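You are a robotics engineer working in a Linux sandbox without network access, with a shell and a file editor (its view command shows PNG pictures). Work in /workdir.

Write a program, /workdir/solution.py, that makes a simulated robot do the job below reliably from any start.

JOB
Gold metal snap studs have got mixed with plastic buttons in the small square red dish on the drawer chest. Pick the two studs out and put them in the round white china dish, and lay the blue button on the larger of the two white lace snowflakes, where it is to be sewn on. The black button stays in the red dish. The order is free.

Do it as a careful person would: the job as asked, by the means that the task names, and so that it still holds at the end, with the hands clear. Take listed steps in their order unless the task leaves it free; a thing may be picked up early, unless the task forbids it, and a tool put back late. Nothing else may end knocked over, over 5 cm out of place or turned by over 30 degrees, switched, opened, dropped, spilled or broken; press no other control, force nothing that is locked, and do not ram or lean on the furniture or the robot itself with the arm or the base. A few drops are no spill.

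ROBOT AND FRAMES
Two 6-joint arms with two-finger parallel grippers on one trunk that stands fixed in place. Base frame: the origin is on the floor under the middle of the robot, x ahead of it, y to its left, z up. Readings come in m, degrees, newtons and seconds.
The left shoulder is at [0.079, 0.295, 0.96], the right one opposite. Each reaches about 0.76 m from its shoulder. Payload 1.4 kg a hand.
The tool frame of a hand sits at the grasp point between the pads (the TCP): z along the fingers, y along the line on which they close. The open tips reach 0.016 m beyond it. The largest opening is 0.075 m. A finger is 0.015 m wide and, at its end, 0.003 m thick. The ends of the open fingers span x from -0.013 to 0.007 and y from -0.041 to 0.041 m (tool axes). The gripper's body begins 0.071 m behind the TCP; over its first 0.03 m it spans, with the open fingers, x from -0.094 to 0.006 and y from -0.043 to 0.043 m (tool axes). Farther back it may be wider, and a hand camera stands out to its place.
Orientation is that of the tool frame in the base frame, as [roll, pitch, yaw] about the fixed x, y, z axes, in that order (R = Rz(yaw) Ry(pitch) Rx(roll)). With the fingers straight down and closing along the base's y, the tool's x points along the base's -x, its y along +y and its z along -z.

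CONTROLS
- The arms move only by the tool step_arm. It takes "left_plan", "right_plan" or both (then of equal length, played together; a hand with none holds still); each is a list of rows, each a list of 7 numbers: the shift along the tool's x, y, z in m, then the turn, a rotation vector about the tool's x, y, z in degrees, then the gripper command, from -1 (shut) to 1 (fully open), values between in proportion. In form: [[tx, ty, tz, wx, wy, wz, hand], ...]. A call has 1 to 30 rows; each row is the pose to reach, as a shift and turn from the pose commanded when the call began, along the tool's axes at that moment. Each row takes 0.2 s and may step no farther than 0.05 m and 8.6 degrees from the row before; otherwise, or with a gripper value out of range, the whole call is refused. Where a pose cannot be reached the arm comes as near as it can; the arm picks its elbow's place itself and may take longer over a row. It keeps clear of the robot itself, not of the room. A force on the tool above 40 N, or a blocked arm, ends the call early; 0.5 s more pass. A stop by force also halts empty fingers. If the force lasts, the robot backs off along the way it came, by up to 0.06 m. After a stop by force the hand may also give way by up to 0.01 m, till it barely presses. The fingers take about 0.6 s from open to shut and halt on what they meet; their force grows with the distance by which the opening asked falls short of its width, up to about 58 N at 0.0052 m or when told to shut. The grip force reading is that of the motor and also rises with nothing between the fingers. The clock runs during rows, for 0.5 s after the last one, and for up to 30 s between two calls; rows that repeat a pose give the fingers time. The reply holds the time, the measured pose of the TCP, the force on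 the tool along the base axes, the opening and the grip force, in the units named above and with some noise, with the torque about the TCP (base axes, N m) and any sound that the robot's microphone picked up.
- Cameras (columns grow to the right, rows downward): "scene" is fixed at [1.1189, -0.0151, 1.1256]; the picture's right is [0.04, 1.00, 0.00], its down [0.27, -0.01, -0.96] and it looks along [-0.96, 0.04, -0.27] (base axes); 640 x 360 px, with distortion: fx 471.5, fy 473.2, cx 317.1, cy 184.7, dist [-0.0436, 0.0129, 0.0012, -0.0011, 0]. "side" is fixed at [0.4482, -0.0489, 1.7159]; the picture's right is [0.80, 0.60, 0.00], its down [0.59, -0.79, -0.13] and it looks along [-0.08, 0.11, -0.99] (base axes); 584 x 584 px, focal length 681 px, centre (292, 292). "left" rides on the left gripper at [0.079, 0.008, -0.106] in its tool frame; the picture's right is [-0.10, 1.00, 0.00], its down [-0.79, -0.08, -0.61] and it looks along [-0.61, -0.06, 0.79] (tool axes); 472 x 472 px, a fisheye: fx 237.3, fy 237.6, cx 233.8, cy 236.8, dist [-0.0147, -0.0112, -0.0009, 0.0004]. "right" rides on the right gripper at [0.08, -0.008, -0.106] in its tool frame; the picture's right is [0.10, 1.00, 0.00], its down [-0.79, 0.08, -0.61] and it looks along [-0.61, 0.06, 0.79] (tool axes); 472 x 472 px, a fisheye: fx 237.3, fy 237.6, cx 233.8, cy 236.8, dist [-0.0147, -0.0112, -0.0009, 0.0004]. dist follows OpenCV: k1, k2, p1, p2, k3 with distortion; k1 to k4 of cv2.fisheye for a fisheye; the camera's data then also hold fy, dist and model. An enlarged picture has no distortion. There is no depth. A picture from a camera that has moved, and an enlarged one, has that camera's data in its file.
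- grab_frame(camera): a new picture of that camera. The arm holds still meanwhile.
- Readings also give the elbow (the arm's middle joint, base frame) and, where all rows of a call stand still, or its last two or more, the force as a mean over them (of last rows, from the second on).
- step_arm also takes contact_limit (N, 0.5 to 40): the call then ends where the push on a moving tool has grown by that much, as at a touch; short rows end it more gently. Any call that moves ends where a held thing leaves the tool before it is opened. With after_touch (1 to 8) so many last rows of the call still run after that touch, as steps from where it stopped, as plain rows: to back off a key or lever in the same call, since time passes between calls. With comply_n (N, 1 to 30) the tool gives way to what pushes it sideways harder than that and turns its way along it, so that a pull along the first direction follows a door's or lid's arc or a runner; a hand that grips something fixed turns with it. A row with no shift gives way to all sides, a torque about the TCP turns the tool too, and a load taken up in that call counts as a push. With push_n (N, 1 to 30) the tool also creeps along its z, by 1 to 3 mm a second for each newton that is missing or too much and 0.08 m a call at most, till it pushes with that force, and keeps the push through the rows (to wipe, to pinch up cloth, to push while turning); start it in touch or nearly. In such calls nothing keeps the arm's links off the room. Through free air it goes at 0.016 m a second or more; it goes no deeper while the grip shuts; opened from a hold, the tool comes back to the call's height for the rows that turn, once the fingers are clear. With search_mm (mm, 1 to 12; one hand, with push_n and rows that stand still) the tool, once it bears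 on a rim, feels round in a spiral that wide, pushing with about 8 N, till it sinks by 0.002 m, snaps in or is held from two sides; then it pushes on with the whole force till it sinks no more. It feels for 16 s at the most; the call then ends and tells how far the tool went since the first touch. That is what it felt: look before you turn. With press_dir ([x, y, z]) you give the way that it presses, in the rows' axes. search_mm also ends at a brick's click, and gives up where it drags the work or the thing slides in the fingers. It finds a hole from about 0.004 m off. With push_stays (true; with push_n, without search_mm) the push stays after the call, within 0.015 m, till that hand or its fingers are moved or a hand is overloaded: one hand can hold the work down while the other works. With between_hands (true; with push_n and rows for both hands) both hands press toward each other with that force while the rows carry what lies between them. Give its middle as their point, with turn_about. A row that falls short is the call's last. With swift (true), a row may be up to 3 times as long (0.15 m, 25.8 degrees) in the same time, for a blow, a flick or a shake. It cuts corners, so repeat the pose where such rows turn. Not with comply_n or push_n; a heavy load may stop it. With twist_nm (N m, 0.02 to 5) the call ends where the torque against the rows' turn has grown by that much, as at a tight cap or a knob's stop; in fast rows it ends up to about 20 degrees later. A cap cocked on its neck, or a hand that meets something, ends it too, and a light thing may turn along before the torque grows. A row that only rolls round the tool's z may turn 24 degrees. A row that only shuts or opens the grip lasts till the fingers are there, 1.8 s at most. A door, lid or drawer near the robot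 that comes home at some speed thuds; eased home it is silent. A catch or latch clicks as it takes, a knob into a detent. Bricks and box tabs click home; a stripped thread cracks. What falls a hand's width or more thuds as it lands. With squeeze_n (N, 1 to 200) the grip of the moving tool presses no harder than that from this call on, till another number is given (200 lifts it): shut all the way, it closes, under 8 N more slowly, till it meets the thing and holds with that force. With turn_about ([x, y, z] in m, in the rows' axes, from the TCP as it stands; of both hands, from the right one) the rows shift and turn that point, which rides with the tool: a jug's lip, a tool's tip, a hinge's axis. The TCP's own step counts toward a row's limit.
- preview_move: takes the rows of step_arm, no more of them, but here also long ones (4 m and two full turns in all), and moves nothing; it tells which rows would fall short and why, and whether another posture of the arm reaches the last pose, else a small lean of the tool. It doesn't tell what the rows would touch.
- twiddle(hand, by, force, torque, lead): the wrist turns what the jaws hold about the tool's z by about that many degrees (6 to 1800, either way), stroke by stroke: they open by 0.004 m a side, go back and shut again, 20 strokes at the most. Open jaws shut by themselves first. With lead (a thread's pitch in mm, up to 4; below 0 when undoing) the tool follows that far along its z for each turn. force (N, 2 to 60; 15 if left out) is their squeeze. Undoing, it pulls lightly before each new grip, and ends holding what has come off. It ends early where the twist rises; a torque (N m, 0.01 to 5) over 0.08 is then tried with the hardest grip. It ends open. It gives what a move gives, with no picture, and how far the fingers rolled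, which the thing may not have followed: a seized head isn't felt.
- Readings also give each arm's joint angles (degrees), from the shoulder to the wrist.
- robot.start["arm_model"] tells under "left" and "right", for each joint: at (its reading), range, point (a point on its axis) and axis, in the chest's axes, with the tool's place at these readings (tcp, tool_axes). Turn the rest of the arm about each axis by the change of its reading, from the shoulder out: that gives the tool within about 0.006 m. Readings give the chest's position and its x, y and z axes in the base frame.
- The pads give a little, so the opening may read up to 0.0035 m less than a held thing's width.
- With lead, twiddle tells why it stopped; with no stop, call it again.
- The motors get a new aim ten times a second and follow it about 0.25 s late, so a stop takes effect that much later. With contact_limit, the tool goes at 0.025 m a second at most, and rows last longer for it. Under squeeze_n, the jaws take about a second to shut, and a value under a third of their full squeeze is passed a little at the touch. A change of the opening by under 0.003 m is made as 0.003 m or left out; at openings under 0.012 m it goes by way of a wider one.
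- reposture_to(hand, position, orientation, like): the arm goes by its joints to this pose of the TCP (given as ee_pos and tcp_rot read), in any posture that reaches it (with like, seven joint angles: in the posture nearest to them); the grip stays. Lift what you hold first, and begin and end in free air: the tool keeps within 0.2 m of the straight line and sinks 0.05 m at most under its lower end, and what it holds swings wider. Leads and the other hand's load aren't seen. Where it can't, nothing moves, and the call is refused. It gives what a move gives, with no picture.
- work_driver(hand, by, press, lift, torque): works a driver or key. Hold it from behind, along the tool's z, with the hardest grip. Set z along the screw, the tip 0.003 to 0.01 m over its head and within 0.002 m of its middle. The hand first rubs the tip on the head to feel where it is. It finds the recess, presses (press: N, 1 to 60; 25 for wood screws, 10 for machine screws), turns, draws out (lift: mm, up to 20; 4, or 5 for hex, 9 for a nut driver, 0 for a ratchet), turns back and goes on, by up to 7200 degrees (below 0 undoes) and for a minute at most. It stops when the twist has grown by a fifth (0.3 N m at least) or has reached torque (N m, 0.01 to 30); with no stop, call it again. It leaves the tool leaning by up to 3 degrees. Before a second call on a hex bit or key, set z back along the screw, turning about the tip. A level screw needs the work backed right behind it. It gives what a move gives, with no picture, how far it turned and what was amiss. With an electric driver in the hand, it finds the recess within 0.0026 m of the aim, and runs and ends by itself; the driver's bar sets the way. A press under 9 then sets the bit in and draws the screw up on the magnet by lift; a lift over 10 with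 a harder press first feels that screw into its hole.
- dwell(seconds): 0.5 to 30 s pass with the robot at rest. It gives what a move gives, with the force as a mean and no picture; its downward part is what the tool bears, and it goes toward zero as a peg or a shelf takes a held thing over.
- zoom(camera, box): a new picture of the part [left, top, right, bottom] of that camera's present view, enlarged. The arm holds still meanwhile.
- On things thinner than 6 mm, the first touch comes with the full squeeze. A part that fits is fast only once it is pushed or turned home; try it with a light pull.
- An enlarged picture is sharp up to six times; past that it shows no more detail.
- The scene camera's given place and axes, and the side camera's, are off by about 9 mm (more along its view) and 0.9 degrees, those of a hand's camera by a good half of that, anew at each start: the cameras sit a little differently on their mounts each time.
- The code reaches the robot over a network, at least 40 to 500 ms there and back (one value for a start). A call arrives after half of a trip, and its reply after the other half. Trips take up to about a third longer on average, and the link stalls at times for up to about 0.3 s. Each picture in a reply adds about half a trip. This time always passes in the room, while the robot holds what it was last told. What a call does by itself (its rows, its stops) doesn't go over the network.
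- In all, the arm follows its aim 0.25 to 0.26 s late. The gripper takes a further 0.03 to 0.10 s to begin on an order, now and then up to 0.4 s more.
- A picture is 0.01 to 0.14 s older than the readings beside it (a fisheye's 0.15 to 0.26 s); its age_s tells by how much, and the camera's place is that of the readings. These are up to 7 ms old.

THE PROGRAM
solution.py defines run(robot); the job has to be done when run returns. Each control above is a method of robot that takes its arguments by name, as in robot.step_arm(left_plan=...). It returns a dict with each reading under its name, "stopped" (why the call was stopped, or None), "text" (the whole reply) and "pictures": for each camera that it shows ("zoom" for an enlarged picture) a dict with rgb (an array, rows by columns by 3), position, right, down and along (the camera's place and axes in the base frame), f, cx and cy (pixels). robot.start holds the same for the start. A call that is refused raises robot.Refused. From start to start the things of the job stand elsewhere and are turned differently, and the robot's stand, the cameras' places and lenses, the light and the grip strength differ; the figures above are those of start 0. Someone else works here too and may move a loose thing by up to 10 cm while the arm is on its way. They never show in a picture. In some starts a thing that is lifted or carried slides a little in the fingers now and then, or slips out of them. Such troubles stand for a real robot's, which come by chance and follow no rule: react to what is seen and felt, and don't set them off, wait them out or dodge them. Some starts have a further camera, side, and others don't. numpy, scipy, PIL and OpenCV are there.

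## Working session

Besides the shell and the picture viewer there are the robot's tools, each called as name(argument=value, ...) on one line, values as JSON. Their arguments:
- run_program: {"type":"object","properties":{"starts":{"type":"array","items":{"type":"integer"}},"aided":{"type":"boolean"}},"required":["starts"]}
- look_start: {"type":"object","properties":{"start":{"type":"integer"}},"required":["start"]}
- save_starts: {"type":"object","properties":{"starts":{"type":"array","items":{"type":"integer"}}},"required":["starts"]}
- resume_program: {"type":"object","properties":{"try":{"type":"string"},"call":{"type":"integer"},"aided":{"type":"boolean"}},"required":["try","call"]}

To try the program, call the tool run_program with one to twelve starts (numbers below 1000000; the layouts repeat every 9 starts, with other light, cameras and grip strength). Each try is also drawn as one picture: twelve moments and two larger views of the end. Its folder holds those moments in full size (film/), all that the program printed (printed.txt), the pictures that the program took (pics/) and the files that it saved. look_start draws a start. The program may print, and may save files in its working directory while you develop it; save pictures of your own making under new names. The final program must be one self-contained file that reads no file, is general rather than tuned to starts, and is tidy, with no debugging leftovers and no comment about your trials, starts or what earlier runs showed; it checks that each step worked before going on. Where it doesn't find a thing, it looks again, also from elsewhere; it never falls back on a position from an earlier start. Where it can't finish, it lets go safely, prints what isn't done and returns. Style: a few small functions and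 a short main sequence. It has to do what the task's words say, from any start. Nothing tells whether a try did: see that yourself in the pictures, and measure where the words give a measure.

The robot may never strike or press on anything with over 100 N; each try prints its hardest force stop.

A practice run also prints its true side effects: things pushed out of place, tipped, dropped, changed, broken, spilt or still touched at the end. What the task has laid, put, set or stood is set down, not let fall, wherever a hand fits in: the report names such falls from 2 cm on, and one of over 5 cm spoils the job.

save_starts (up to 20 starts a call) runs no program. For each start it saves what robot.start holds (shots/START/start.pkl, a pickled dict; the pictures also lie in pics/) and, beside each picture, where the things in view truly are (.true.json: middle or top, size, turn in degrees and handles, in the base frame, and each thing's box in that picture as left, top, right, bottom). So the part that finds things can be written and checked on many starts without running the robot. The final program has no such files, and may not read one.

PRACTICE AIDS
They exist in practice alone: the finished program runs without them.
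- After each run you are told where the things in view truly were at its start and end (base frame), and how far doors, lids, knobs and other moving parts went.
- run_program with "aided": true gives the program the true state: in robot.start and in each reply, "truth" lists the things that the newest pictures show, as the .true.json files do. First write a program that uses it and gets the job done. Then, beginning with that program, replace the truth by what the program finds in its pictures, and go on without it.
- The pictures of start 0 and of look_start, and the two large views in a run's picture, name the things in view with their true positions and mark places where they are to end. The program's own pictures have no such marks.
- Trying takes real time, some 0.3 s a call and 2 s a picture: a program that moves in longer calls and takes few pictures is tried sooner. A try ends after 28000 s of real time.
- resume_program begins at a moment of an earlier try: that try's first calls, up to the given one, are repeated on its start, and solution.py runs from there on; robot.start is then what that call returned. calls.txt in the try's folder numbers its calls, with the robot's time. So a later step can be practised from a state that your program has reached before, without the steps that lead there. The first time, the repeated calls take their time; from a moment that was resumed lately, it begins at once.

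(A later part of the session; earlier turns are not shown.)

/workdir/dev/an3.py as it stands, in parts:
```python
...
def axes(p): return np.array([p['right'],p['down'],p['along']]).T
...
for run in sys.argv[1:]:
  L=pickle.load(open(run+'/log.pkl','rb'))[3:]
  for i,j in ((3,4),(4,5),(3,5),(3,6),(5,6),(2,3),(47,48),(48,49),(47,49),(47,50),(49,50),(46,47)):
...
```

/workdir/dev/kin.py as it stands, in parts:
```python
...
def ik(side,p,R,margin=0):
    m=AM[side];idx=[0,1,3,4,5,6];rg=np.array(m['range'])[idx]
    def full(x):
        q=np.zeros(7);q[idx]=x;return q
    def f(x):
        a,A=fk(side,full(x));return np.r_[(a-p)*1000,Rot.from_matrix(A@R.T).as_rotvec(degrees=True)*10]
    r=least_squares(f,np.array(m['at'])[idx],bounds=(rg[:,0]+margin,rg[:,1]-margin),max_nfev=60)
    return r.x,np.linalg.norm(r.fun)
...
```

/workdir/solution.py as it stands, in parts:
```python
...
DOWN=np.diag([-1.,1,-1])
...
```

View /workdir/dev/a.png

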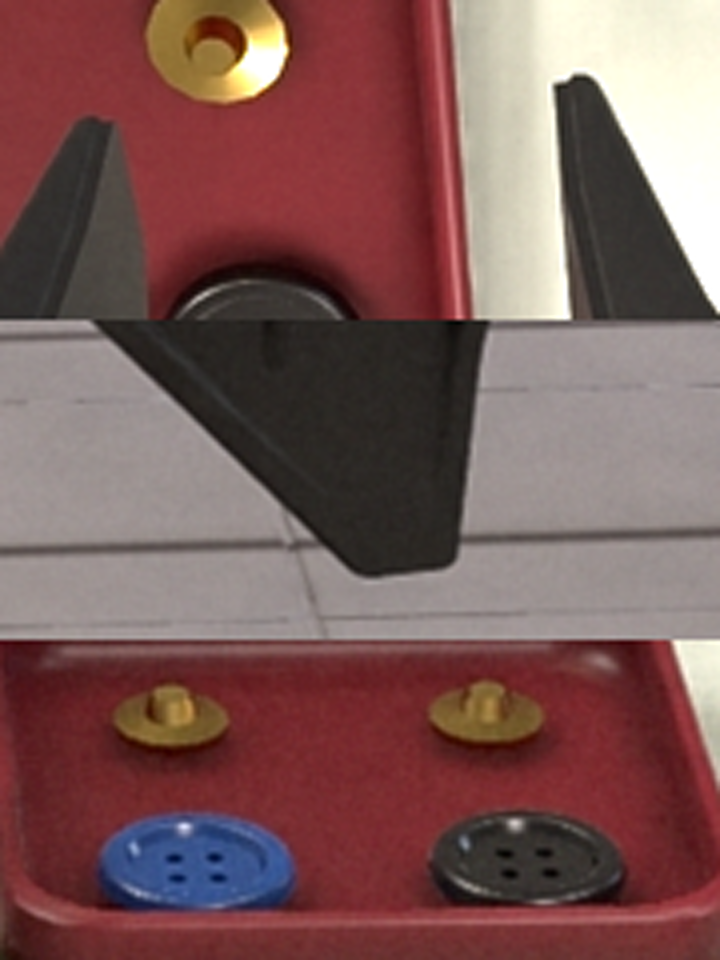

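```bash
cd /workdir && cat > dev/core.py <<'E'
import pickle
import cv2
import numpy as np
from scipy.optimize import least_squares
from scipy.spatial.transform import Rotation as Rot
np.set_printoptions(suppress=True,linewidth=200,precision=1)
LOG=[];TXT=[]
def note(*a): TXT.append(' '.join(str(x) for x in a))
def dump():
    pickle.dump(LOG,open('log.pkl','wb'));open('notes.txt','w').write('\n'.join(TXT)+'\n')

UP=np.array([0,0,1.]);DOWN=np.diag([-1.,1,-1])
TIP=np.array([0.005,0,0.016]);TIP_THICK=0.003;MAX_GAP=0.075
def spin(a): return Rot.from_euler('z',a,degrees=True).as_matrix()
def attitude(yaw,lean): return spin(yaw)@Rot.from_euler('y',-lean,degrees=True).as_matrix()@DOWN

class View:
    def __init__(s,pic,place,axes):
        s.rgb,s.f,s.c,s.place,s.axes=pic['rgb'],pic['f'],np.array([pic['cx'],pic['cy']]),place,axes
    def rays(s,px):
        px=np.atleast_2d(px);return np.c_[(px-s.c)/s.f,np.ones(len(px))]@s.axes.T
    def ground(s,px,z):
        r=s.rays(px);return s.place+r*(z-s.place[2])/r[:,2:]
    def pixels(s,X):
        v=(X-s.place)@s.axes;return s.c+s.f*v[...,:2]/np.maximum(v[...,2:],1e-3)

class Hand:
    def __init__(s,robot,side):
        s.robot,s.side,s.reply=robot,side,robot.start
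        s.pivot=np.array(robot.start['chest position'])+robot.start['arm_model'][side]['point'][0]
        s.sag=np.eye(3);s.opening=MAX_GAP
        p,R=s.reading();pic=robot.start['pictures'][side];s.lens=pic
        s.eye=R.T@(pic['position']-p)-TIP
        s.eye_axes=R.T@np.array([pic['right'],pic['down'],pic['along']]).T
    def reading(s):
        return np.array(s.reply[s.side+'_ee_pos']),Rot.from_euler('xyz',s.reply[s.side+'_tcp_rot'],degrees=True).as_matrix()
    def bearing(s,p): return np.degrees(np.arctan2(p[1]-s.pivot[1],p[0]-s.pivot[0]))
    def error(s,p):
        Z=spin(s.bearing(p));return Z@s.sag@Z.T
    def pose(s):
        p,R=s.reading();p=p+R@TIP;return p,s.error(p)@R
    @property
    def tip(s): return s.pose()[0]
    @property
    def gap(s): return s.reply[s.side+'_finger_gap']
    def step(s,tip=None,R=None,opening=None,pace=0.03,hold=1,**kw):
        p0,R0=s.reading();t0=s.tip
        tip=t0 if tip is None else np.array(tip)
        R1=R0 if R is None else s.error(tip).T@R
        if opening is not None: s.opening=opening
        d=R0.T@(tip-R1@TIP-p0);w=Rot.from_matrix(R0.T@R1).as_rotvec(degrees=True)
        n=int(min(29,max(1,np.ceil(np.linalg.norm(d)/pace),np.ceil(np.linalg.norm(w)/7))))
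        rows=[[float(x) for x in (*(d*min(1,k/n)),*(w*min(1,k/n)),s.opening/MAX_GAP*2-1)] for k in range(1,n+1+hold)]
        s.reply=s.robot.step_arm(**{s.side+'_plan':rows},**kw)
        r=s.reply
        extra=[l for l in r['text'].split('\n') if not l.startswith(('left_','right_','chest','t:')) and 'joints allow' not in l]
        note(s.side[0],r['t'],'want',(tip-t0)*1000,'moved',(s.tip-t0)*1000,'at',s.tip*1000,'F',r[s.side+'_wrist_force'],'gap',s.gap,r[s.side+'_finger_force'],r['stopped'] or '',extra or '')
    def go(s,tip,R,tol=0.004,tries=4,**kw):
        for _ in range(tries):
            s.step(tip,R,**kw)
            if np.linalg.norm(s.tip-tip)<tol: break
    def zoom(s,box,tag=''):
        r=s.robot.zoom(camera=s.side,box=[int(b) for b in box]);p,R=s.pose()
        v=View(r['pictures']['zoom'],p+R@s.eye,R@s.eye_axes)
        LOG.append(dict(tag=tag,side=s.side,view=dict(v.__dict__),pose=(p,R),gap=s.gap,t=s.reply['t'],truth=r.get('truth'),pivot=s.pivot,eye=s.eye,eye_axes=s.eye_axes,sag=s.sag))
        s.truth=r.get('truth')
        return v
    def look(s,X,half,tag=''):
        p,R=s.pose();v=(R@s.eye_axes).T@(X-p-R@s.eye);rho=np.hypot(*v[:2])
        c=np.array([s.lens['cx'],s.lens['cy']])+s.lens['f']*np.arctan2(rho,v[2])*v[:2]/max(rho,1e-9)
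        h=np.clip(s.lens['f']*half/np.linalg.norm(v),40,130);c=np.clip(c,h,472-h)
        return s.zoom([*(c-h),*(c+h)],tag)

def find_tips(views):
    v=views[0]
    light=cv2.GaussianBlur(np.max([x.rgb.max(2) for x in views],0),(0,0),0.8)
    h,w=light.shape
    level=np.median(np.r_[light[-30:,:30].ravel(),light[-30:,-30:].ravel()])
    dark=cv2.morphologyEx((light<level+0.4*(np.median(light)-level)).astype('u1'),cv2.MORPH_OPEN,np.ones((3,3)))
    _,lab=cv2.connectedComponents(dark)
    tips=[]
    for corner in (lab[-30:,:30],lab[-30:,-30:]):
        r,c=np.nonzero(lab==np.bincount(corner[corner>0]).argmax())
        top=r<r.min()+0.002/0.15*v.f
        tips.append([c[top].mean(),r.min()])
    return np.array(tips)

def level(hand,views,z):
    sift=cv2.SIFT_create(contrastThreshold=0.02);F=[]
    res=0.0008
    for v in views:
        mid=v.ground([236,300],z)[0];g=np.arange(-250,250)*res
        G=np.stack([*np.meshgrid(mid[0]+g,mid[1]+g),np.full((500,500),z)],-1)
        uv=v.pixels(G).astype('f4');im=cv2.remap(v.rgb,uv,None,cv2.INTER_CUBIC)
        ok=(uv>8).all(2)&(uv<464).all(2)
        k,d=sift.detectAndCompute(cv2.cvtColor(im,cv2.COLOR_RGB2GRAY),ok.astype('u1'))
        X=np.c_[mid[:2]+(np.array([x.pt for x in k])-250)*res,np.full(len(k),z)]
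        F.append((X,d))
    P=[]
    for i in range(len(views)):
        for j in range(i):
            m=[a for a,b in cv2.BFMatcher().knnMatch(F[i][1],F[j][1],k=2) if a.distance<0.7*b.distance]
            if len(m)<15: continue
            a=F[i][0][[x.queryIdx for x in m]];b=F[j][0][[x.trainIdx for x in m]]
            inl=cv2.findHomography(a[:,:2],b[:,:2],cv2.RANSAC,0.002)[1].ravel()>0
            if inl.sum()>=15: P.append((i,j,a[inl],b[inl]))
    def spot(i,X,x):
        v=views[i];Z=spin(hand.bearing(v.tip));E=Z@Rot.from_rotvec(x[1:4]+x[4+3*i:7+3*i]).as_matrix()@Z.T
        C=v.tip+E@(v.place-v.tip);r=(X-v.place)@E.T
        return (C+r*(x[0]-C[2])/r[:,2:])[:,:2]/(views[0].place[2]-x[0])
    def f(x): return np.concatenate([(spot(i,a,x)-spot(j,b,x)).ravel()/0.002 for i,j,a,b in P]+[x[4:]/0.002])
    r=least_squares(f,np.r_[z,np.zeros(3+3*len(views))],loss='soft_l1',x_scale=0.01)
    note('level',[(i,j,len(a)) for i,j,a,b in P],'z %.4f'%r.x[0],np.degrees(r.x[1:]),'res %.2f'%r.fun.std())
    hand.sag=Rot.from_rotvec(r.x[1:4]).as_matrix()
    return r.x[0]

def survey(hand):
    inward=-np.sign(hand.pivot[1]);views=[];fingers=[];poses=[]
    for a in (8,20,32,44):
        tip=np.r_[hand.pivot[:2],0.91]+spin(inward*a)@[0.43,0,0]
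        hand.step(tip,attitude(inward*a,15),hold=2)
        views.append(hand.zoom([126,40,346,260],'survey'));fingers.append(hand.zoom([134,110,334,310],'fingers'));poses.append(hand.pose())
    tips=find_tips(fingers);r=fingers[-1].rays(tips)@poses[-1][1];r/=r[:,2:]
    eye=-r.mean(0)*(hand.gap+TIP_THICK)/np.linalg.norm(r[0]-r[1])
    note('tips',tips.ravel(),'eye shift',(eye-hand.eye)*1000);hand.eye=eye
    for v,(p,R) in zip(views,poses): v.tip=p;v.place=p+R@eye
    return level(hand,views,0.76)

def chroma(rgb):
    x=cv2.GaussianBlur(rgb.astype('f4'),(0,0),1.0);return np.moveaxis(x/(x.sum(2,keepdims=True)+15),2,0)
def gold(rgb):
    r,g,b=chroma(rgb);return (np.minimum(r,g)-b>0.09)|((rgb[...,:2].min(2)>225)&(g-b>0.02))
def blue(rgb):
    r,g,b=chroma(rgb);return (b-r>0.08)&(b-g>0.06)
KIND={'stud':(gold,0.0065,0.0),'button':(blue,0.011,0.002)}
def discs(v,kind,z):
    col,rad,thick=KIND[kind];out=[]
    for c in cv2.findContours(col(v.rgb).astype('u1'),cv2.RETR_EXTERNAL,cv2.CHAIN_APPROX_NONE)[0]:
        if len(c)<20: continue
        g=v.ground(c[:,0],z);a=cv2.contourArea(cv2.convexHull(g[:,:2].astype('f4')))/(np.pi*rad**2)
        if not 0.4<a<2: continue
        r=v.rays(c[:,0]);sl=r[:,:2]/r[:,2:]
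        def f(x):
            d=v.ground(c[:,0],x[2])[:,:2]-x[:2];n=np.linalg.norm(d,axis=1)
            return (n-rad-thick/2*abs((d*sl).sum(1))/n+0.45*np.linalg.norm(x-v.place)/v.f)/0.00015
        s=least_squares(f,g.mean(0),loss='cauchy',x_scale=0.001)
        out.append((s.x,(abs(s.fun)<2).mean()))
    return out
E
cat dev/core.py > solution.py; cat >> solution.py <<'E'
def see(H,X,kind,tag):
    v=H.look(X,0.03,tag);D=discs(v,kind,X[2])
    if not D: note('  none seen');return X
    Y,q=min(D,key=lambda d:np.linalg.norm(d[0]-X))
    tr=[t for t in H.truth if t['name'] in('snap stud','button')]
    t=min(tr,key=lambda t:np.linalg.norm(np.array(t['centre'])-Y)) if tr else {}
    p,R=H.pose();y=R[:,1];fw=np.cross(y,UP)
    note('  ',tag,'disc',Y*1000,'q %.2f'%q,'rel(fw,side,up)',np.array([fw@(Y-p),y@(Y-p),Y[2]-p[2]])*1000,'true',t.get('centre'),t.get('tilt'))
    return Y
def trial(H,X,kind,dyaw,lean,back,press):
    note('=== trial',kind,dyaw,lean,back,press)
    yaw=H.bearing(X)+dyaw;R=attitude(yaw,lean);off=spin(yaw)@[-back,0,0]
    op=KIND[kind][1]*2+0.008
    H.go(X+off+UP*0.04,R,opening=op)
    X=see(H,X,kind,'hi')
    H.go(X+off+UP*0.02,R,tol=0.002)
    X=see(H,X,kind,'mid')
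    H.go(X+off+UP*0.008,R,tol=0.0015)
    X=see(H,X,kind,'low')
    n=0
    for k in range(10):
        z=H.tip[2]
        H.step(np.r_[(X+off)[:2],z-0.003],R)
        if z-H.tip[2]<0.0012 and H.tip[2]<X[2]+0.003: n+=1
        if n>=press: break
    see(H,X,kind,'touch');z0=H.tip[2]
    H.step(opening=0,hold=4,squeeze_n=15)
    see(H,X,kind,'shut')
    H.step(H.tip+UP*0.03,R,pace=0.008)
    see(H,H.tip,kind,'lift');note('RESULT',kind,dyaw,lean,back,press,'gap',H.gap)
    H.go(np.r_[(X+off)[:2],z0+0.008],R,tol=0.002)
    H.go(np.r_[(X+off)[:2],z0+0.001],R,tol=0.0015)
    H.step(opening=op,hold=2)
    H.step(H.tip+UP*0.04,R)
    return see(H,X,kind,'after')
def run(robot):
  try:
    T=robot.start['truth']
    studs=sorted([np.array(t['centre']) for t in T if t['name']=='snap stud'],key=lambda p:p[1])
    but=min([np.array(t['centre']) for t in T if t['name']=='button'],key=lambda p:p[1])
    L,Rt=Hand(robot,'left'),Hand(robot,'right')
    L.step([0.3,0.3,0.97],DOWN)
    survey(Rt)
    for i,a in enumerate([(0,10,0.003,2),(0,20,0.002,2),(-40,10,0.003,1),(0,10,0.000,3)]):
        studs[i%2]=trial(Rt,studs[i%2],'stud',*a)
    Rt.step([0.3,-0.3,0.97],DOWN)
    survey(L)
    for a in [(0,15,0.003,2),(0,20,0.002,1)]:
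        but=trial(L,but,'button',*a)
  finally: dump()
E
```

```text
(no output)
```

run_program(starts=[1], aided=true)

```text
start 1: the program ran to its end; ended at 199 s after 217 calls; force stops 0; side effects: none; picture: runs/004_start1/film.png
truly, at the start (base frame, m): snap stud middle [0.432, 0.028, 0.767], turned -90.0 degrees; bead dish middle [0.46, -0.198, 0.78], turned 158.0 degrees; snap stud middle [0.432, -0.008, 0.767], turned -90.0 degrees; button middle [0.468, -0.008, 0.767], turned -90.0 degrees; large lace snowflake middle [0.47, 0.191, 0.763], turned -78.0 degrees; stud dish middle [0.45, 0.01, 0.767], turned -90.0 degrees; button middle [0.468, 0.028, 0.766], turned -90.0 degrees; small lace snowflake middle [0.516, 0.095, 0.763], turned -85.0 degrees; christmas stocking middle [0.55, -0.061, 0.762], its own corners [[0.562, 0.169, 0.763], [0.431, -0.216, 0.762], [0.731, -0.004, 0.763], [0.643, 0.124, 0.764]], 100% lying open; top chest drawer middle [0.568, 0.03, 0.684], slid to 0.0 (shut 0.0, open 0.344); lace bowl middle [0.68, -0.191, 0.778], turned -78.0 degrees; quilted placemat middle [0.68, 0.127, 0.761], its own corners [[0.472, 0.275, 0.762], [0.614, -0.104, 0.762], [0.899, -0.018, 0.762], [0.744, 0.36, 0.762]], 100% lying open; tumbler ruler middle [0.733, 0.151, 0.859], turned -62.0 degrees
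truly, at the end (base frame, m): snap stud middle [0.439, 0.016, 0.766], turned -92.0 degrees; bead dish middle [0.46, -0.198, 0.78], turned 158.0 degrees; snap stud middle [0.431, -0.006, 0.766], turned -98.0 degrees; button middle [0.468, -0.015, 0.766], turned -91.0 degrees; large lace snowflake middle [0.47, 0.191, 0.763], turned -78.0 degrees; stud dish middle [0.451, 0.007, 0.766], turned -92.0 degrees; button middle [0.466, 0.023, 0.766], turned -89.0 degrees; christmas stocking middle [0.55, -0.061, 0.763], its own corners [[0.562, 0.169, 0.763], [0.431, -0.216, 0.762], [0.732, -0.004, 0.763], [0.641, 0.123, 0.764]], 100% lying open; small lace snowflake middle [0.516, 0.096, 0.763], turned -84.0 degrees; top chest drawer middle [0.568, 0.03, 0.684], slid to 0.0 (shut 0.0, open 0.344); second chest drawer middle [0.568, 0.03, 0.601], slid to 0.0 (shut 0.0, open 0.344); quilted placemat middle [0.68, 0.127, 0.761], its own corners [[0.472, 0.275, 0.762], [0.614, -0.104, 0.762], [0.899, -0.018, 0.762], [0.744, 0.36, 0.762]], 100% lying open; lace bowl middle [0.68, -0.191, 0.778], turned -78.0 degrees; tumbler ruler middle [0.733, 0.151, 0.859], turned -62.0 degrees; third chest drawer middle [0.568, 0.03, 0.518], slid to 0.0 (shut 0.0, open 0.344); wrought easel middle [0.747, 0.154, 0.887], turned -62.0 degrees
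truly, parts that move: top chest drawer slides from 0 (shut) to 344 (open) mm: 0 at the start, 0 to 0 on the way, 0 at the end; second chest drawer slides from 0 (shut) to 344 (open) mm: 0 at the start, 0 to 0 on the way, 0 at the end; third chest drawer slides from 0 (shut) to 344 (open) mm: 0 at the start, 0 to 0 on the way, 0 at the end
```

```bash
cd /workdir; grep -E "^(level|tips|RESULT|===|   )" runs/004_start1/notes.txt | cut -c1-210; echo; awk '/=== trial/{n++} n==1' runs/004_start1/notes.txt | grep -v "^   " | cut -c1-150
```

```text
tips [108.8 254.  381.  277. ] eye shift [-4.6 -3.2  9.4]
level [(1, 0, 318), (2, 0, 232), (2, 1, 657), (3, 0, 148), (3, 1, 399), (3, 2, 645)] z 0.7538 [-1.1  2.4  0.6  0.3 -0.2  0.1  0.  -0.1 -0.1 -0.2  0.1 -0.1 -0.   0.1  0. ] res 0.73
=== trial stud 0 10 0.003 2
   hi disc [432.6  -1.6 768.1] q 1.00 rel(fw,side,up) [  9.9   4.  -38.9] true [0.432, -0.008, 0.767] 1
   mid disc [431.2  -1.3 767.8] q 1.00 rel(fw,side,up) [  2.6   2.8 -20. ] true [0.432, -0.008, 0.767] 1
   low disc [430.8   0.1 767.7] q 1.00 rel(fw,side,up) [ 5.9  0.9 -5.7] true [0.432, -0.008, 0.767] 1
   touch disc [431.3  -0.3 766.5] q 1.00 rel(fw,side,up) [ 2.7 -0.7  0.4] true [0.432, -0.008, 0.766] 1
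   shut disc [431.4   3.  765.3] q 0.66 rel(fw,side,up) [ 4.   0.6 -1.1] true [0.431, -0.007, 0.768] 6
   lift disc [428.    0.2 770.1] q 0.71 rel(fw,side,up) [ 6.9  0.9 -4.5] true [0.425, -0.011, 0.775] 6
RESULT stud 0 10 0.003 2 gap 0.0115
   after disc [428.1   1.2 768.9] q 1.00 rel(fw,side,up) [ 10.1   3.8 -19.6] true [0.429, -0.005, 0.767] 1
=== trial stud 0 20 0.002 2
   hi disc [429.7  37.  769.6] q 1.00 rel(fw,side,up) [  5.    8.7 -38.2] true [0.431, 0.029, 0.767] 1
   mid disc [430.3  37.3 768.2] q 1.00 rel(fw,side,up) [  3.6  -0.7 -20.2] true [0.431, 0.029, 0.767] 1
   low disc [430.9  37.  768.1] q 1.00 rel(fw,side,up) [ 3.  -0.3 -6.5] true [0.431, 0.029, 0.767] 1
   touch disc [431.3  37.2 767.5] q 1.00 rel(fw,side,up) [ 1.8 -0.5 -0.2] true [0.431, 0.029, 0.766] 0
   shut disc [431.3  39.  767.3] q 0.88 rel(fw,side,up) [ 2.1  0.3 -0.5] true [0.431, 0.031, 0.766] 1
   lift disc [427.1  34.7 773.5] q 0.84 rel(fw,side,up) [ 5.8  0.8 -3.7] true [0.424, 0.024, 0.775] 3
RESULT stud 0 20 0.002 2 gap 0.0118
   after disc [429.5  36.7 769.2] q 1.00 rel(fw,side,up) [  6.4   0.9 -25.5] true [0.43, 0.029, 0.767] 1
=== trial stud -40 10 0.003 1
   hi disc [431.5  -1.3 767.4] q 1.00 rel(fw,side,up) [  5.6  -3.7 -42.7] true [0.431, -0.006, 0.767] 1
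   mid disc [431.6  -0.5 768. ] q 1.00 rel(fw,side,up) [  3.3   2.1 -15.9] true [0.431, -0.006, 0.767] 1
   low disc [431.4   0.4 767.2] q 1.00 rel(fw,side,up) [ 3.1  1.2 -8.3] true [0.431, -0.006, 0.767] 1
   touch disc [431.5   1.1 766.4] q 1.00 rel(fw,side,up) [ 0.6 -0.9 -3.8] true [0.431, -0.006, 0.767] 1
   shut disc [434.5   2.3 764.3] q 0.43 rel(fw,side,up) [ 4.7  1.  -2.8] true [0.431, -0.005, 0.767] 9
   lift disc [416.1  -0.5 794.4] q 0.42 rel(fw,side,up) [-9.1  1.8 11.7] true [0.427, -0.007, 0.781] 27
RESULT stud -40 10 0.003 1 gap 0.0081
   after disc [430.2   3.3 768.1] q 1.00 rel(fw,side,up) [  4.2   6.1 -28.5] true [0.43, -0.003, 0.767] 1
=== trial stud 0 10 0.0 3
   hi disc [427.   36.4 767.6] q 1.00 rel(fw,side,up) [ -2.7   1.3 -43.7] true [0.43, 0.029, 0.767] 1
   mid disc [427.7  37.8 767.3] q 0.99 rel(fw,side,up) [  0.1   0.5 -21.6] true [0.43, 0.029, 0.767] 1
   low disc [428.8  39.  765.5] q 1.00 rel(fw,side,up) [  1.7  -0.3 -10.7] true [0.43, 0.029, 0.767] 1
   touch disc [431.8  42.  763.9] q 1.00 rel(fw,side,up) [ 2.4 -0.2 -6.7] true [0.433, 0.033, 0.766] 1
   shut disc [436.7  37.6 765.1] q 0.99 rel(fw,side,up) [ 0.6 -9.2 -5.3] true [0.437, 0.03, 0.766] 1
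   lift disc [435.3  38.1 765.2] q 0.71 rel(fw,side,up) [10.9 -5.5 -6.5] true [0.436, 0.028, 0.767] 1
RESULT stud 0 10 0.0 3 gap 0.0003
   after disc [440.7  29.5 768.2] q 1.00 rel(fw,side,up) [  7.4 -14.5 -27.8] true [0.441, 0.023, 0.767] 1
tips [104.9 253.  363.9 231. ] eye shift [-4.5 -0.3  0.4]
level [(1, 0, 695), (2, 0, 266), (2, 1, 666), (3, 0, 47), (3, 1, 254), (3, 2, 569)] z 0.7616 [ 0.2 -2.4 -0.6 -0.  -0.1  0.3 -0.1 -0.   0.1  0.   0.  -0.1  0.1  0.  -0.1] res 0.81
=== trial button 0 15 0.003 2
   hi disc [473.6  -3.7 759.6] q 0.97 rel(fw,side,up) [  4.2   6.4 -48.9] true [0.467, -0.003, 0.767] 1
   mid disc [472.7  -3.6 761.1] q 0.90 rel(fw,side,up) [  2.3  -0.5 -18.9] true [0.467, -0.003, 0.767] 1
   low disc [471.8  -4.3 759.6] q 0.93 rel(fw,side,up) [  1.5  -1.1 -10.6] true [0.467, -0.003, 0.766] 0
   touch disc [471.   -5.3 758.2] q 0.95 rel(fw,side,up) [  1.8  -1.  -10.3] true [0.467, -0.003, 0.766] 0
   shut disc [476.6   1.2 758.5] q 0.98 rel(fw,side,up) [ 1.4 12.4 -9.8] true [0.472, 0.001, 0.766] 0
   lift disc [472.8   3.1 760.6] q 0.70 rel(fw,side,up) [15.8  8.7 -7.7] true [0.469, 0.005, 0.766] 0
RESULT button 0 15 0.003 2 gap 0.0
   after disc [473.3  -6.9 760.2] q 0.98 rel(fw,side,up) [ 12.3  -1.5 -33.6] true [0.467, -0.005, 0.766] 0
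=== trial button 0 20 0.002 1
   hi disc [472.9  -7.8 759.4] q 0.98 rel(fw,side,up) [  2.3  -0.7 -44. ] true [0.467, -0.005, 0.766] 0
   mid disc [471.7  -8.4 760.4] q 0.89 rel(fw,side,up) [  2.3  -1.5 -17.9] true [0.467, -0.005, 0.766] 0
   low disc [471.3  -8.6 760.3] q 0.90 rel(fw,side,up) [  0.5  -1.1 -10. ] true [0.467, -0.006, 0.766] 0
   touch disc [471.4 -10.5 758.2] q 0.93 rel(fw,side,up) [  1.   -1.  -10.2] true [0.468, -0.007, 0.766] 0
   shut disc [471.  -12.6 757.9] q 0.83 rel(fw,side,up) [ 1.4 -0.3 -7.6] true [0.467, -0.009, 0.766] 0
   lift disc [466.3  -8.2 758.4] q 0.61 rel(fw,side,up) [16.2  1.  -8.8] true [0.461, -0.005, 0.766] 0
RESULT button 0 20 0.002 1 gap 0.0
   after disc [474.6 -16.6 760.7] q 0.93 rel(fw,side,up) [ 13.   -5.3 -32.4] true [0.468, -0.015, 0.766] 0

=== trial stud 0 10 0.003 2
r 13.9 want [  58.8   -8.3 -104. ] moved [  56.4   -9.2 -104. ] at [427.3 -10.7 807. ] F [-9.3, -6.1, -0.7] gap 0.0211 0.1  
r 15.0 want [  3.    7.3 -18.9] moved [  3.6   5.6 -19.2] at [430.9  -5.1 787.8] F [-5.0, -4.2, 0.6] gap 0.0211 0.0  
r 16.1 want [ -2.1   2.  -12. ] moved [ 2.7  4.3 -8.4] at [433.5  -0.9 779.4] F [0.5, -0.5, 1.2] gap 0.0211 0.0  
r 17.1 want [-4.7 -2.3 -3.6] moved [-5.  -2.7 -6.3] at [428.5  -3.6 773.1] F [1.7, 0.1, 1.0] gap 0.0211 0.0  
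r 18.1 want [0.3 0.4 2.7] moved [-0.3 -0.   0.1] at [428.2  -3.6 773.2] F [0.8, 0.3, 0.5] gap 0.0211 0.0  
r 19.1 want [0.6 0.4 2.6] moved [-1.5 -0.7  0.2] at [426.7  -4.3 773.4] F [0.0, 0.0, -0.4] gap 0.0211 0.1  
r 20.1 want [ 1.7  2.5 -3. ] moved [ 1.   3.1 -0.1] at [427.7  -1.2 773.3] F [-1.2, -1.3, 0.1] gap 0.0211 0.1  
r 21.1 want [ 0.8 -0.6 -3. ] moved [ 0.5  0.1 -0.2] at [428.2  -1.1 773.1] F [-4.1, -3.7, -0.3] gap 0.0211 0.1  
r 22.1 want [ 0.2 -0.7 -3. ] moved [ 0.7 -0.4 -2.2] at [428.9  -1.5 770.9] F [-2.4, -2.0, 1.3] gap 0.0211 0.0  
r 23.0 want [-0.5 -0.3 -3. ] moved [-0.7 -0.4 -4.4] at [428.2  -1.8 766.5] F [-5.2, -4.1, 0.9] gap 0.0211 0.0  
r 24.0 want [ 0.2  0.  -3. ] moved [ 0.1 -0.2 -0.1] at [428.3  -2.  766.4] F [-3.4, -2.9, 1.5] gap 0.0211 0.0  
r 25.0 want [ 0.1  0.2 -3. ] moved [ 0.4  0.6 -0.3] at [428.7  -1.5 766.1] F [0.9, 0.0, 5.2] gap 0.0211 0.0  
r 27.5 want [0. 0. 0.] moved [-0.1  1.5  0.3] at [428.7   0.  766.4] F [-3.3, -2.3, 3.3] gap 0.0115 20.0  
r 29.2 want [ 0.  0. 30.] moved [-5.6 -4.8  8.3] at [423.1  -4.7 774.7] F [-0.2, -0.7, -3.1] gap 0.0115 19.8  
RESULT stud 0 10 0.003 2 gap 0.0115
r 30.4 want [ 5.4  2.9 -0.6] moved [8.1 3.6 6.3] at [431.1  -1.2 781. ] F [1.5, 1.4, -1.5] gap 0.0115 19.9  
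r 31.4 want [-2.7 -0.6 -6.9] moved [-0.6  1.3 -2. ] at [430.6   0.2 779. ] F [3.2, 2.4, -0.3] gap 0.0115 19.6  
r 32.3 want [-2.2 -2.  -4.9] moved [-1.2 -1.4 -0.4] at [429.4  -1.3 778.6] F [-3.3, -2.4, 0.0] gap 0.0115 19.2  
r 33.3 want [-0.9 -0.5 -4.5] moved [-1.2  0.1 -3.8] at [428.2  -1.2 774.8] F [-2.9, -2.6, 0.4] gap 0.0115 19.8  
r 34.3 want [ 0.2 -0.6 -7.7] moved [ 1.7  1.1 -6. ] at [429.9  -0.  768.8] F [0.9, 0.5, 0.8] gap 0.0115 19.8  
r 35.3 want [-1.5 -1.8 -1.7] moved [-1.1 -1.  -2.2] at [428.8  -1.  766.6] F [1.6, 0.3, 2.7] gap 0.0115 19.5  
r 36.6 want [0. 0. 0.] moved [ 0.  -0.8  0. ] at [428.9  -1.8 766.6] F [-3.6, -3.1, 1.9] gap 0.0205 0.0  
r 37.8 want [ 0.  0. 40.] moved [-6.4 -6.2 22. ] at [422.5  -7.9 788.6] F [0.4, 0.1, -2.2] gap 0.0205 0.0  
```

```bash
cd /workdir && cat > dev/sheet.py <<'E'
import pickle,numpy as np,cv2,sys,glob
# usage: sheet.py run_glob tags cols size
L=[]
for d in sorted(glob.glob(sys.argv[1])):
    for l in pickle.load(open(d+'/log.pkl','rb')): l['run']=d.split('start')[-1]; L.append(l)
tags=sys.argv[2].split(',');n=int(sys.argv[3]);S=int(sys.argv[4])
ims=[]
for l in L:
    if l['tag'] in tags or tags==['all']:
        im=cv2.resize(l['view']['rgb'][...,::-1],(S,S),interpolation=cv2.INTER_AREA)
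        cv2.putText(im,'%s %s %s %.0f'%(l['run'],l['side'][0],l['tag'],l['t']),(3,13),0,0.42,(0,255,255),1);ims.append(im)
if len(sys.argv)>5: ims=eval('ims[%s]'%sys.argv[5])
print(len(ims))
while len(ims)%n: ims.append(ims[0]*0)
cv2.imwrite('/workdir/dev/a.png',np.vstack([np.hstack(ims[i:i+n]) for i in range(0,len(ims),n)]))
E
python3 dev/sheet.py runs/004_start1 mid,touch,shut,lift 8 220
```

```text
24
```

View /workdir/dev/a.png

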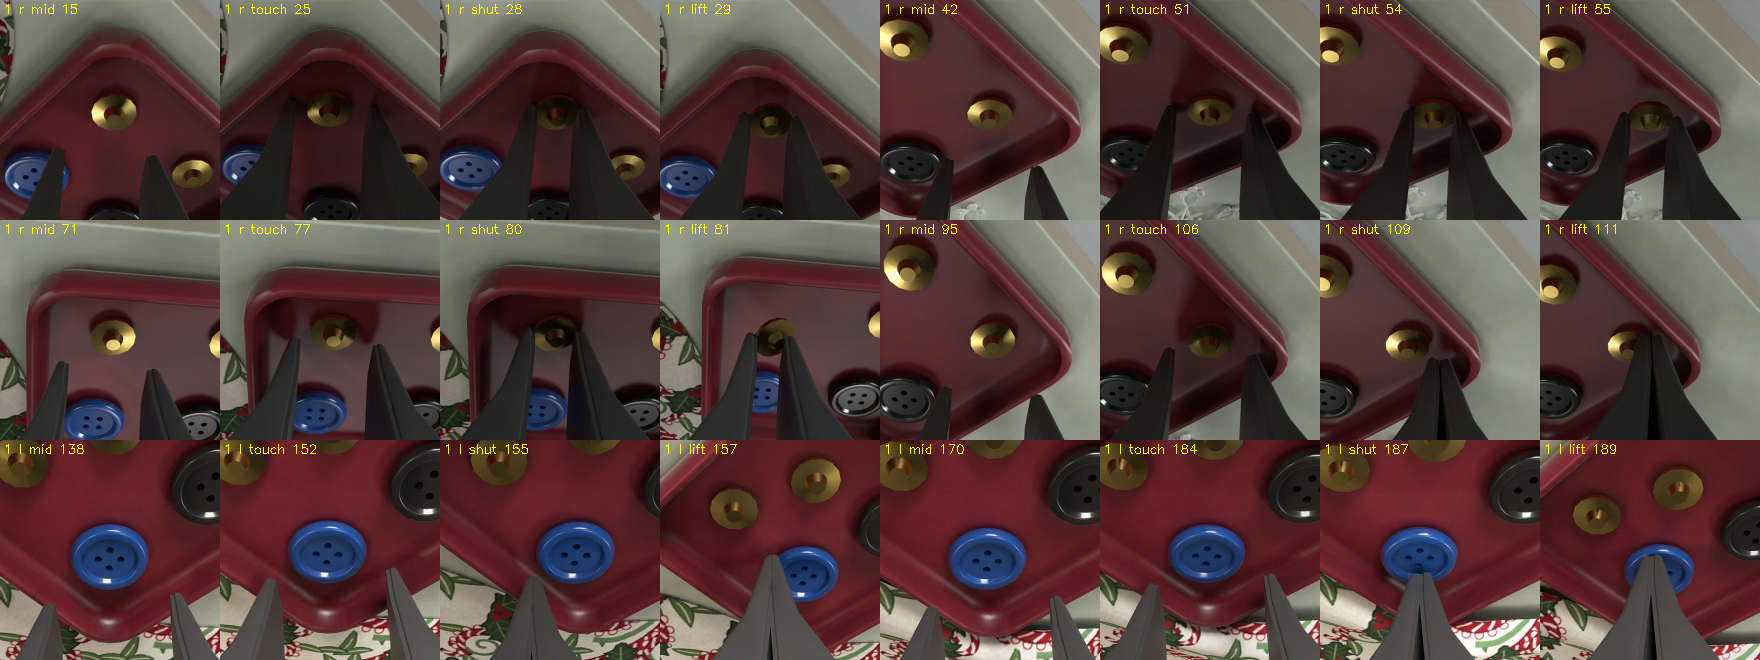

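```bash
cd /workdir && cat > dev/an4.py <<'E'
import sys;sys.path.insert(0,'dev')
from kin import *
np.set_printoptions(precision=2,suppress=True,linewidth=200,formatter={'float':'{:6.2f}'.format})
L=pickle.load(open(sys.argv[1]+'/log.pkl','rb'))[3:]
idx=[0,1,3,4,5,6];pc=pm=None
for l in L[:44]:
    s=l['side'];qc,_=ik(s,*l['cmd']);r=l['read']
    qm,_=ik(s,np.array(r[s+'_ee_pos']),Rot.from_euler('xyz',r[s+'_tcp_rot'],degrees=True).as_matrix())
    if pc is not None: print('dcmd',(qc-pc)[:4],'dm',(qm-pm)[:4],'e',qm-qc)
    pc,pm=qc,qm
E
python3 dev/an4.py runs/003_start3
```

```text
dcmd [ 36.63  49.32 -51.52   1.70] dm [ 36.28  48.58 -51.63   1.89] e [ -0.21  -0.13  -0.94   0.90   0.12  -0.21]
dcmd [  3.28 -10.12  16.98 -16.85] dm [  3.25  -8.78  17.05 -17.09] e [ -0.24   1.21  -0.87   0.67   0.05   0.10]
dcmd [ -3.71   0.02   5.34 -15.39] dm [ -3.44  -0.62   5.60 -15.51] e [  0.03   0.57  -0.61   0.55  -0.05   0.15]
dcmd [ -4.11  -5.38   9.04  -3.62] dm [ -4.00  -5.03   9.24  -3.88] e [  0.14   0.91  -0.42   0.28   0.34   0.24]
dcmd [  7.83  12.11 -20.87   8.75] dm [  7.55  10.63 -20.05   8.11] e [ -0.13  -0.57   0.40  -0.35  -0.41  -0.39]
dcmd [ -3.72  -3.43  17.83 -14.44] dm [ -3.52  -1.60  16.68 -13.70] e [  0.06   1.26  -0.75   0.39   0.26   0.19]
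dcmd [  0.95   1.14  -2.31   3.84] dm [  0.66  -0.22  -1.02   3.02] e [ -0.22  -0.10   0.55  -0.43  -0.58  -0.27]
dcmd [ -1.89   0.02  -0.03   0.02] dm [ -1.42   0.06  -0.08   0.05] e [  0.24  -0.06   0.50  -0.39   0.33   0.44]
dcmd [  0.94  -8.68  18.31 -22.30] dm [  0.55  -7.62  17.29 -21.39] e [ -0.16   1.00  -0.52   0.52  -0.26  -0.28]
dcmd [  0.00  12.36 -25.40  28.03] dm [  0.06  10.92 -24.85  27.83] e [ -0.09  -0.45   0.03   0.32   0.09  -0.06]
dcmd [ -0.14   0.41  -0.76   0.34] dm [ -0.05   0.40  -0.81   0.10] e [ -0.00  -0.46  -0.02   0.08   0.11   0.03]
dcmd [ -0.14   0.42  -0.77   0.35] dm [ -0.06   0.39  -0.58   0.19] e [  0.08  -0.48   0.17  -0.09   0.15   0.21]
dcmd [ -0.14   0.42  -0.78   0.36] dm [ -0.07   0.18  -0.44   0.26] e [  0.15  -0.73   0.50  -0.18   0.17   0.27]
dcmd [  0.14  -0.42   0.78  -0.36] dm [  0.13  -0.05   0.07  -0.02] e [  0.14  -0.36  -0.20   0.16   0.14   0.17]
dcmd [  0.14  -0.42   0.77  -0.35] dm [  0.02  -0.02   0.25  -0.12] e [  0.02   0.04  -0.72   0.39   0.11   0.05]
dcmd [  0.14  -0.41   0.76  -0.34] dm [  0.04  -0.06   0.98  -0.21] e [ -0.07   0.38  -0.50   0.52   0.06  -0.14]
dcmd [  0.14  -0.41   0.74  -0.34] dm [  0.04  -0.08   0.78  -0.40] e [ -0.17   0.71  -0.47   0.45   0.04  -0.23]
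dcmd [  0.14  -0.40   0.73  -0.33] dm [  0.20   0.06   0.49  -0.25] e [ -0.12   1.17  -0.72   0.54  -0.05  -0.18]
dcmd [ -0.28   0.81  -1.48   0.67] dm [ -0.19   0.09  -0.30   0.11] e [ -0.02   0.46   0.47  -0.02   0.00   0.01]
dcmd [  0.00   0.00   0.00   0.00] dm [  0.02  -0.12   0.20  -0.18] e [ -0.00   0.34   0.67  -0.20   0.01   0.03]
dcmd [  0.00   0.00   0.00   0.00] dm [  0.00   0.00   0.00   0.00] e [ -0.00   0.34   0.67  -0.20   0.01   0.03]
dcmd [ -0.19  -0.30   0.55  -0.25] dm [ -0.08  -0.00  -0.02   0.02] e [  0.11   0.64   0.09   0.07   0.06   0.24]
dcmd [ -0.19  -0.30   0.55  -0.25] dm [ -0.06  -0.05   0.04   0.01] e [  0.24   0.89  -0.41   0.32   0.07   0.26]
dcmd [ -0.19  -0.29   0.54  -0.24] dm [ -0.21  -0.02   0.35  -0.03] e [  0.22   1.16  -0.59   0.54   0.17   0.25]
dcmd [  0.19   0.29  -0.54   0.24] dm [  0.04   0.00  -0.01   0.00] e [  0.07   0.87  -0.06   0.30   0.13   0.10]
dcmd [  0.19   0.30  -0.55   0.25] dm [  0.11   0.01  -0.11   0.10] e [ -0.01   0.58   0.37   0.15   0.08  -0.08]
dcmd [  0.19   0.30  -0.55   0.25] dm [  0.09   0.09  -0.66   0.17] e [ -0.11   0.36   0.27   0.07   0.03  -0.27]
dcmd [  0.19   0.31  -0.56   0.26] dm [  0.16   0.02  -0.83   0.31] e [ -0.14   0.08   0.00   0.12   0.05  -0.20]
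dcmd [  0.19   0.31  -0.57   0.26] dm [  0.16   0.02  -0.46   0.14] e [ -0.17  -0.21   0.12  -0.00  -0.06  -0.23]
dcmd [ -0.38  -0.61   1.13  -0.52] dm [ -0.16  -0.01   0.25  -0.03] e [  0.05   0.39  -0.77   0.48   0.02   0.08]
dcmd [  0.00   0.00   0.00   0.00] dm [  0.00   0.00   0.00   0.00] e [  0.05   0.39  -0.77   0.48   0.02   0.08]
dcmd [  0.00   0.00   0.00   0.00] dm [  0.00   0.00   0.00   0.00] e [  0.05   0.39  -0.77   0.48   0.02   0.08]
dcmd [  0.00  -0.14  -0.21   0.35] dm [ -0.02   0.01  -0.01   0.00] e [  0.03   0.53  -0.57   0.13   0.02   0.06]
dcmd [  0.00  -0.14  -0.22   0.36] dm [ -0.01  -0.01  -0.02   0.12] e [  0.02   0.66  -0.37  -0.10   0.01   0.05]
dcmd [ -0.00  -0.14  -0.22   0.36] dm [ -0.02  -0.05   0.03   0.22] e [  0.00   0.75  -0.11  -0.24   0.01   0.04]
dcmd [  0.00   0.14   0.22  -0.36] dm [  0.03   0.01  -0.02   0.01] e [  0.03   0.62  -0.35   0.13   0.02   0.06]
dcmd [ -0.00   0.14   0.22  -0.36] dm [ -0.03  -0.00   0.03  -0.03] e [  0.00   0.48  -0.54   0.46   0.01   0.04]
dcmd [ -0.00   0.14   0.21  -0.35] dm [ -0.02   0.01  -0.01   0.00] e [ -0.01   0.35  -0.76   0.82   0.01   0.02]
dcmd [  0.00   0.14   0.21  -0.35] dm [  0.04   0.01   0.05  -0.36] e [  0.03   0.21  -0.92   0.81   0.02   0.06]
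dcmd [  0.00   0.15   0.20  -0.35] dm [ -0.00  -0.05   0.34  -0.49] e [  0.02   0.02  -0.78   0.66   0.02   0.06]
dcmd [ -0.00  -0.29  -0.41   0.70] dm [  0.02   0.04  -0.10   0.16] e [  0.05   0.35  -0.47   0.12   0.02   0.08]
dcmd [  0.00   0.00   0.00   0.00] dm [  0.00   0.00   0.00   0.00] e [  0.05   0.35  -0.47   0.12   0.02   0.08]
dcmd [  0.00   0.00   0.00   0.00] dm [  0.00   0.00   0.00   0.00] e [  0.05   0.35  -0.47   0.12   0.02   0.08]
```

```bash
cd /workdir && cat > dev/an5.py <<'E'
import sys;sys.path.insert(0,'dev')
from core import *
def V(l):
    v=View.__new__(View);v.__dict__.update(l['view']);return v
def top(v,c,half,res):
    g=np.arange(-half,half,res);G=np.stack([*np.meshgrid(c[0]+g,c[1]+g,indexing='ij'),np.full((len(g),)*2,c[2])],-1)
    return cv2.remap(v.rgb,v.pixels(G).astype('f4'),None,cv2.INTER_CUBIC)
L=pickle.load(open('runs/004_start1/log.pkl','rb'))
ims=[]
for side,idx,c in (('right',0,[0.47,-0.15,0.79]),('right',3,[0.47,0.0,0.762]),('left',1,[0.47,0.15,0.762])):
    S=[l for l in L if l['side']==side and l['tag']=='survey'];last=[l for l in L if l['side']==side][-1]
    l=S[idx];v=V(l);p,R=l['pose'];Z=spin(np.degrees(np.arctan2(*(p-l['pivot'])[1::-1])));R=Z@last['sag']@Z.T@R
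    v.place=p+R@last['eye'];v.axes=R@l['eye_axes']
    ims.append(top(v,c,0.18,0.0006))
M=pickle.load(open('runs/003_start5/log.pkl','rb'))[0]['pic']
v=View(M,M['position'],np.array([M['right'],M['down'],M['along']]).T)
D=discs(v,'stud',0.766);g=[v.ground(v.pixels(d[0]),0.766)[0] for d in D];print(np.array(g)*1000)
g=[x for x in g if abs(x[0]-0.43)<0.03 and abs(x[1]-0.01)<0.05];c=np.mean(g,0)+[0.018,0,0.006]
im=cv2.convertScaleAbs(top(v,c,0.05,0.05/300),alpha=2)
for k in range(0,600,30): cv2.line(im,(k,295),(k,305),(255,255,0))
ims.append(im[:600,:600])
cv2.imwrite('dev/a.png',np.vstack([np.hstack(ims[:2]),np.hstack(ims[2:])])[...,::-1])
E
python3 dev/an5.py | head -8
```

```text
[[539.7  68.7 766. ]
 [425.2  27.3 766. ]
 [425.1  -8.8 766. ]]
```

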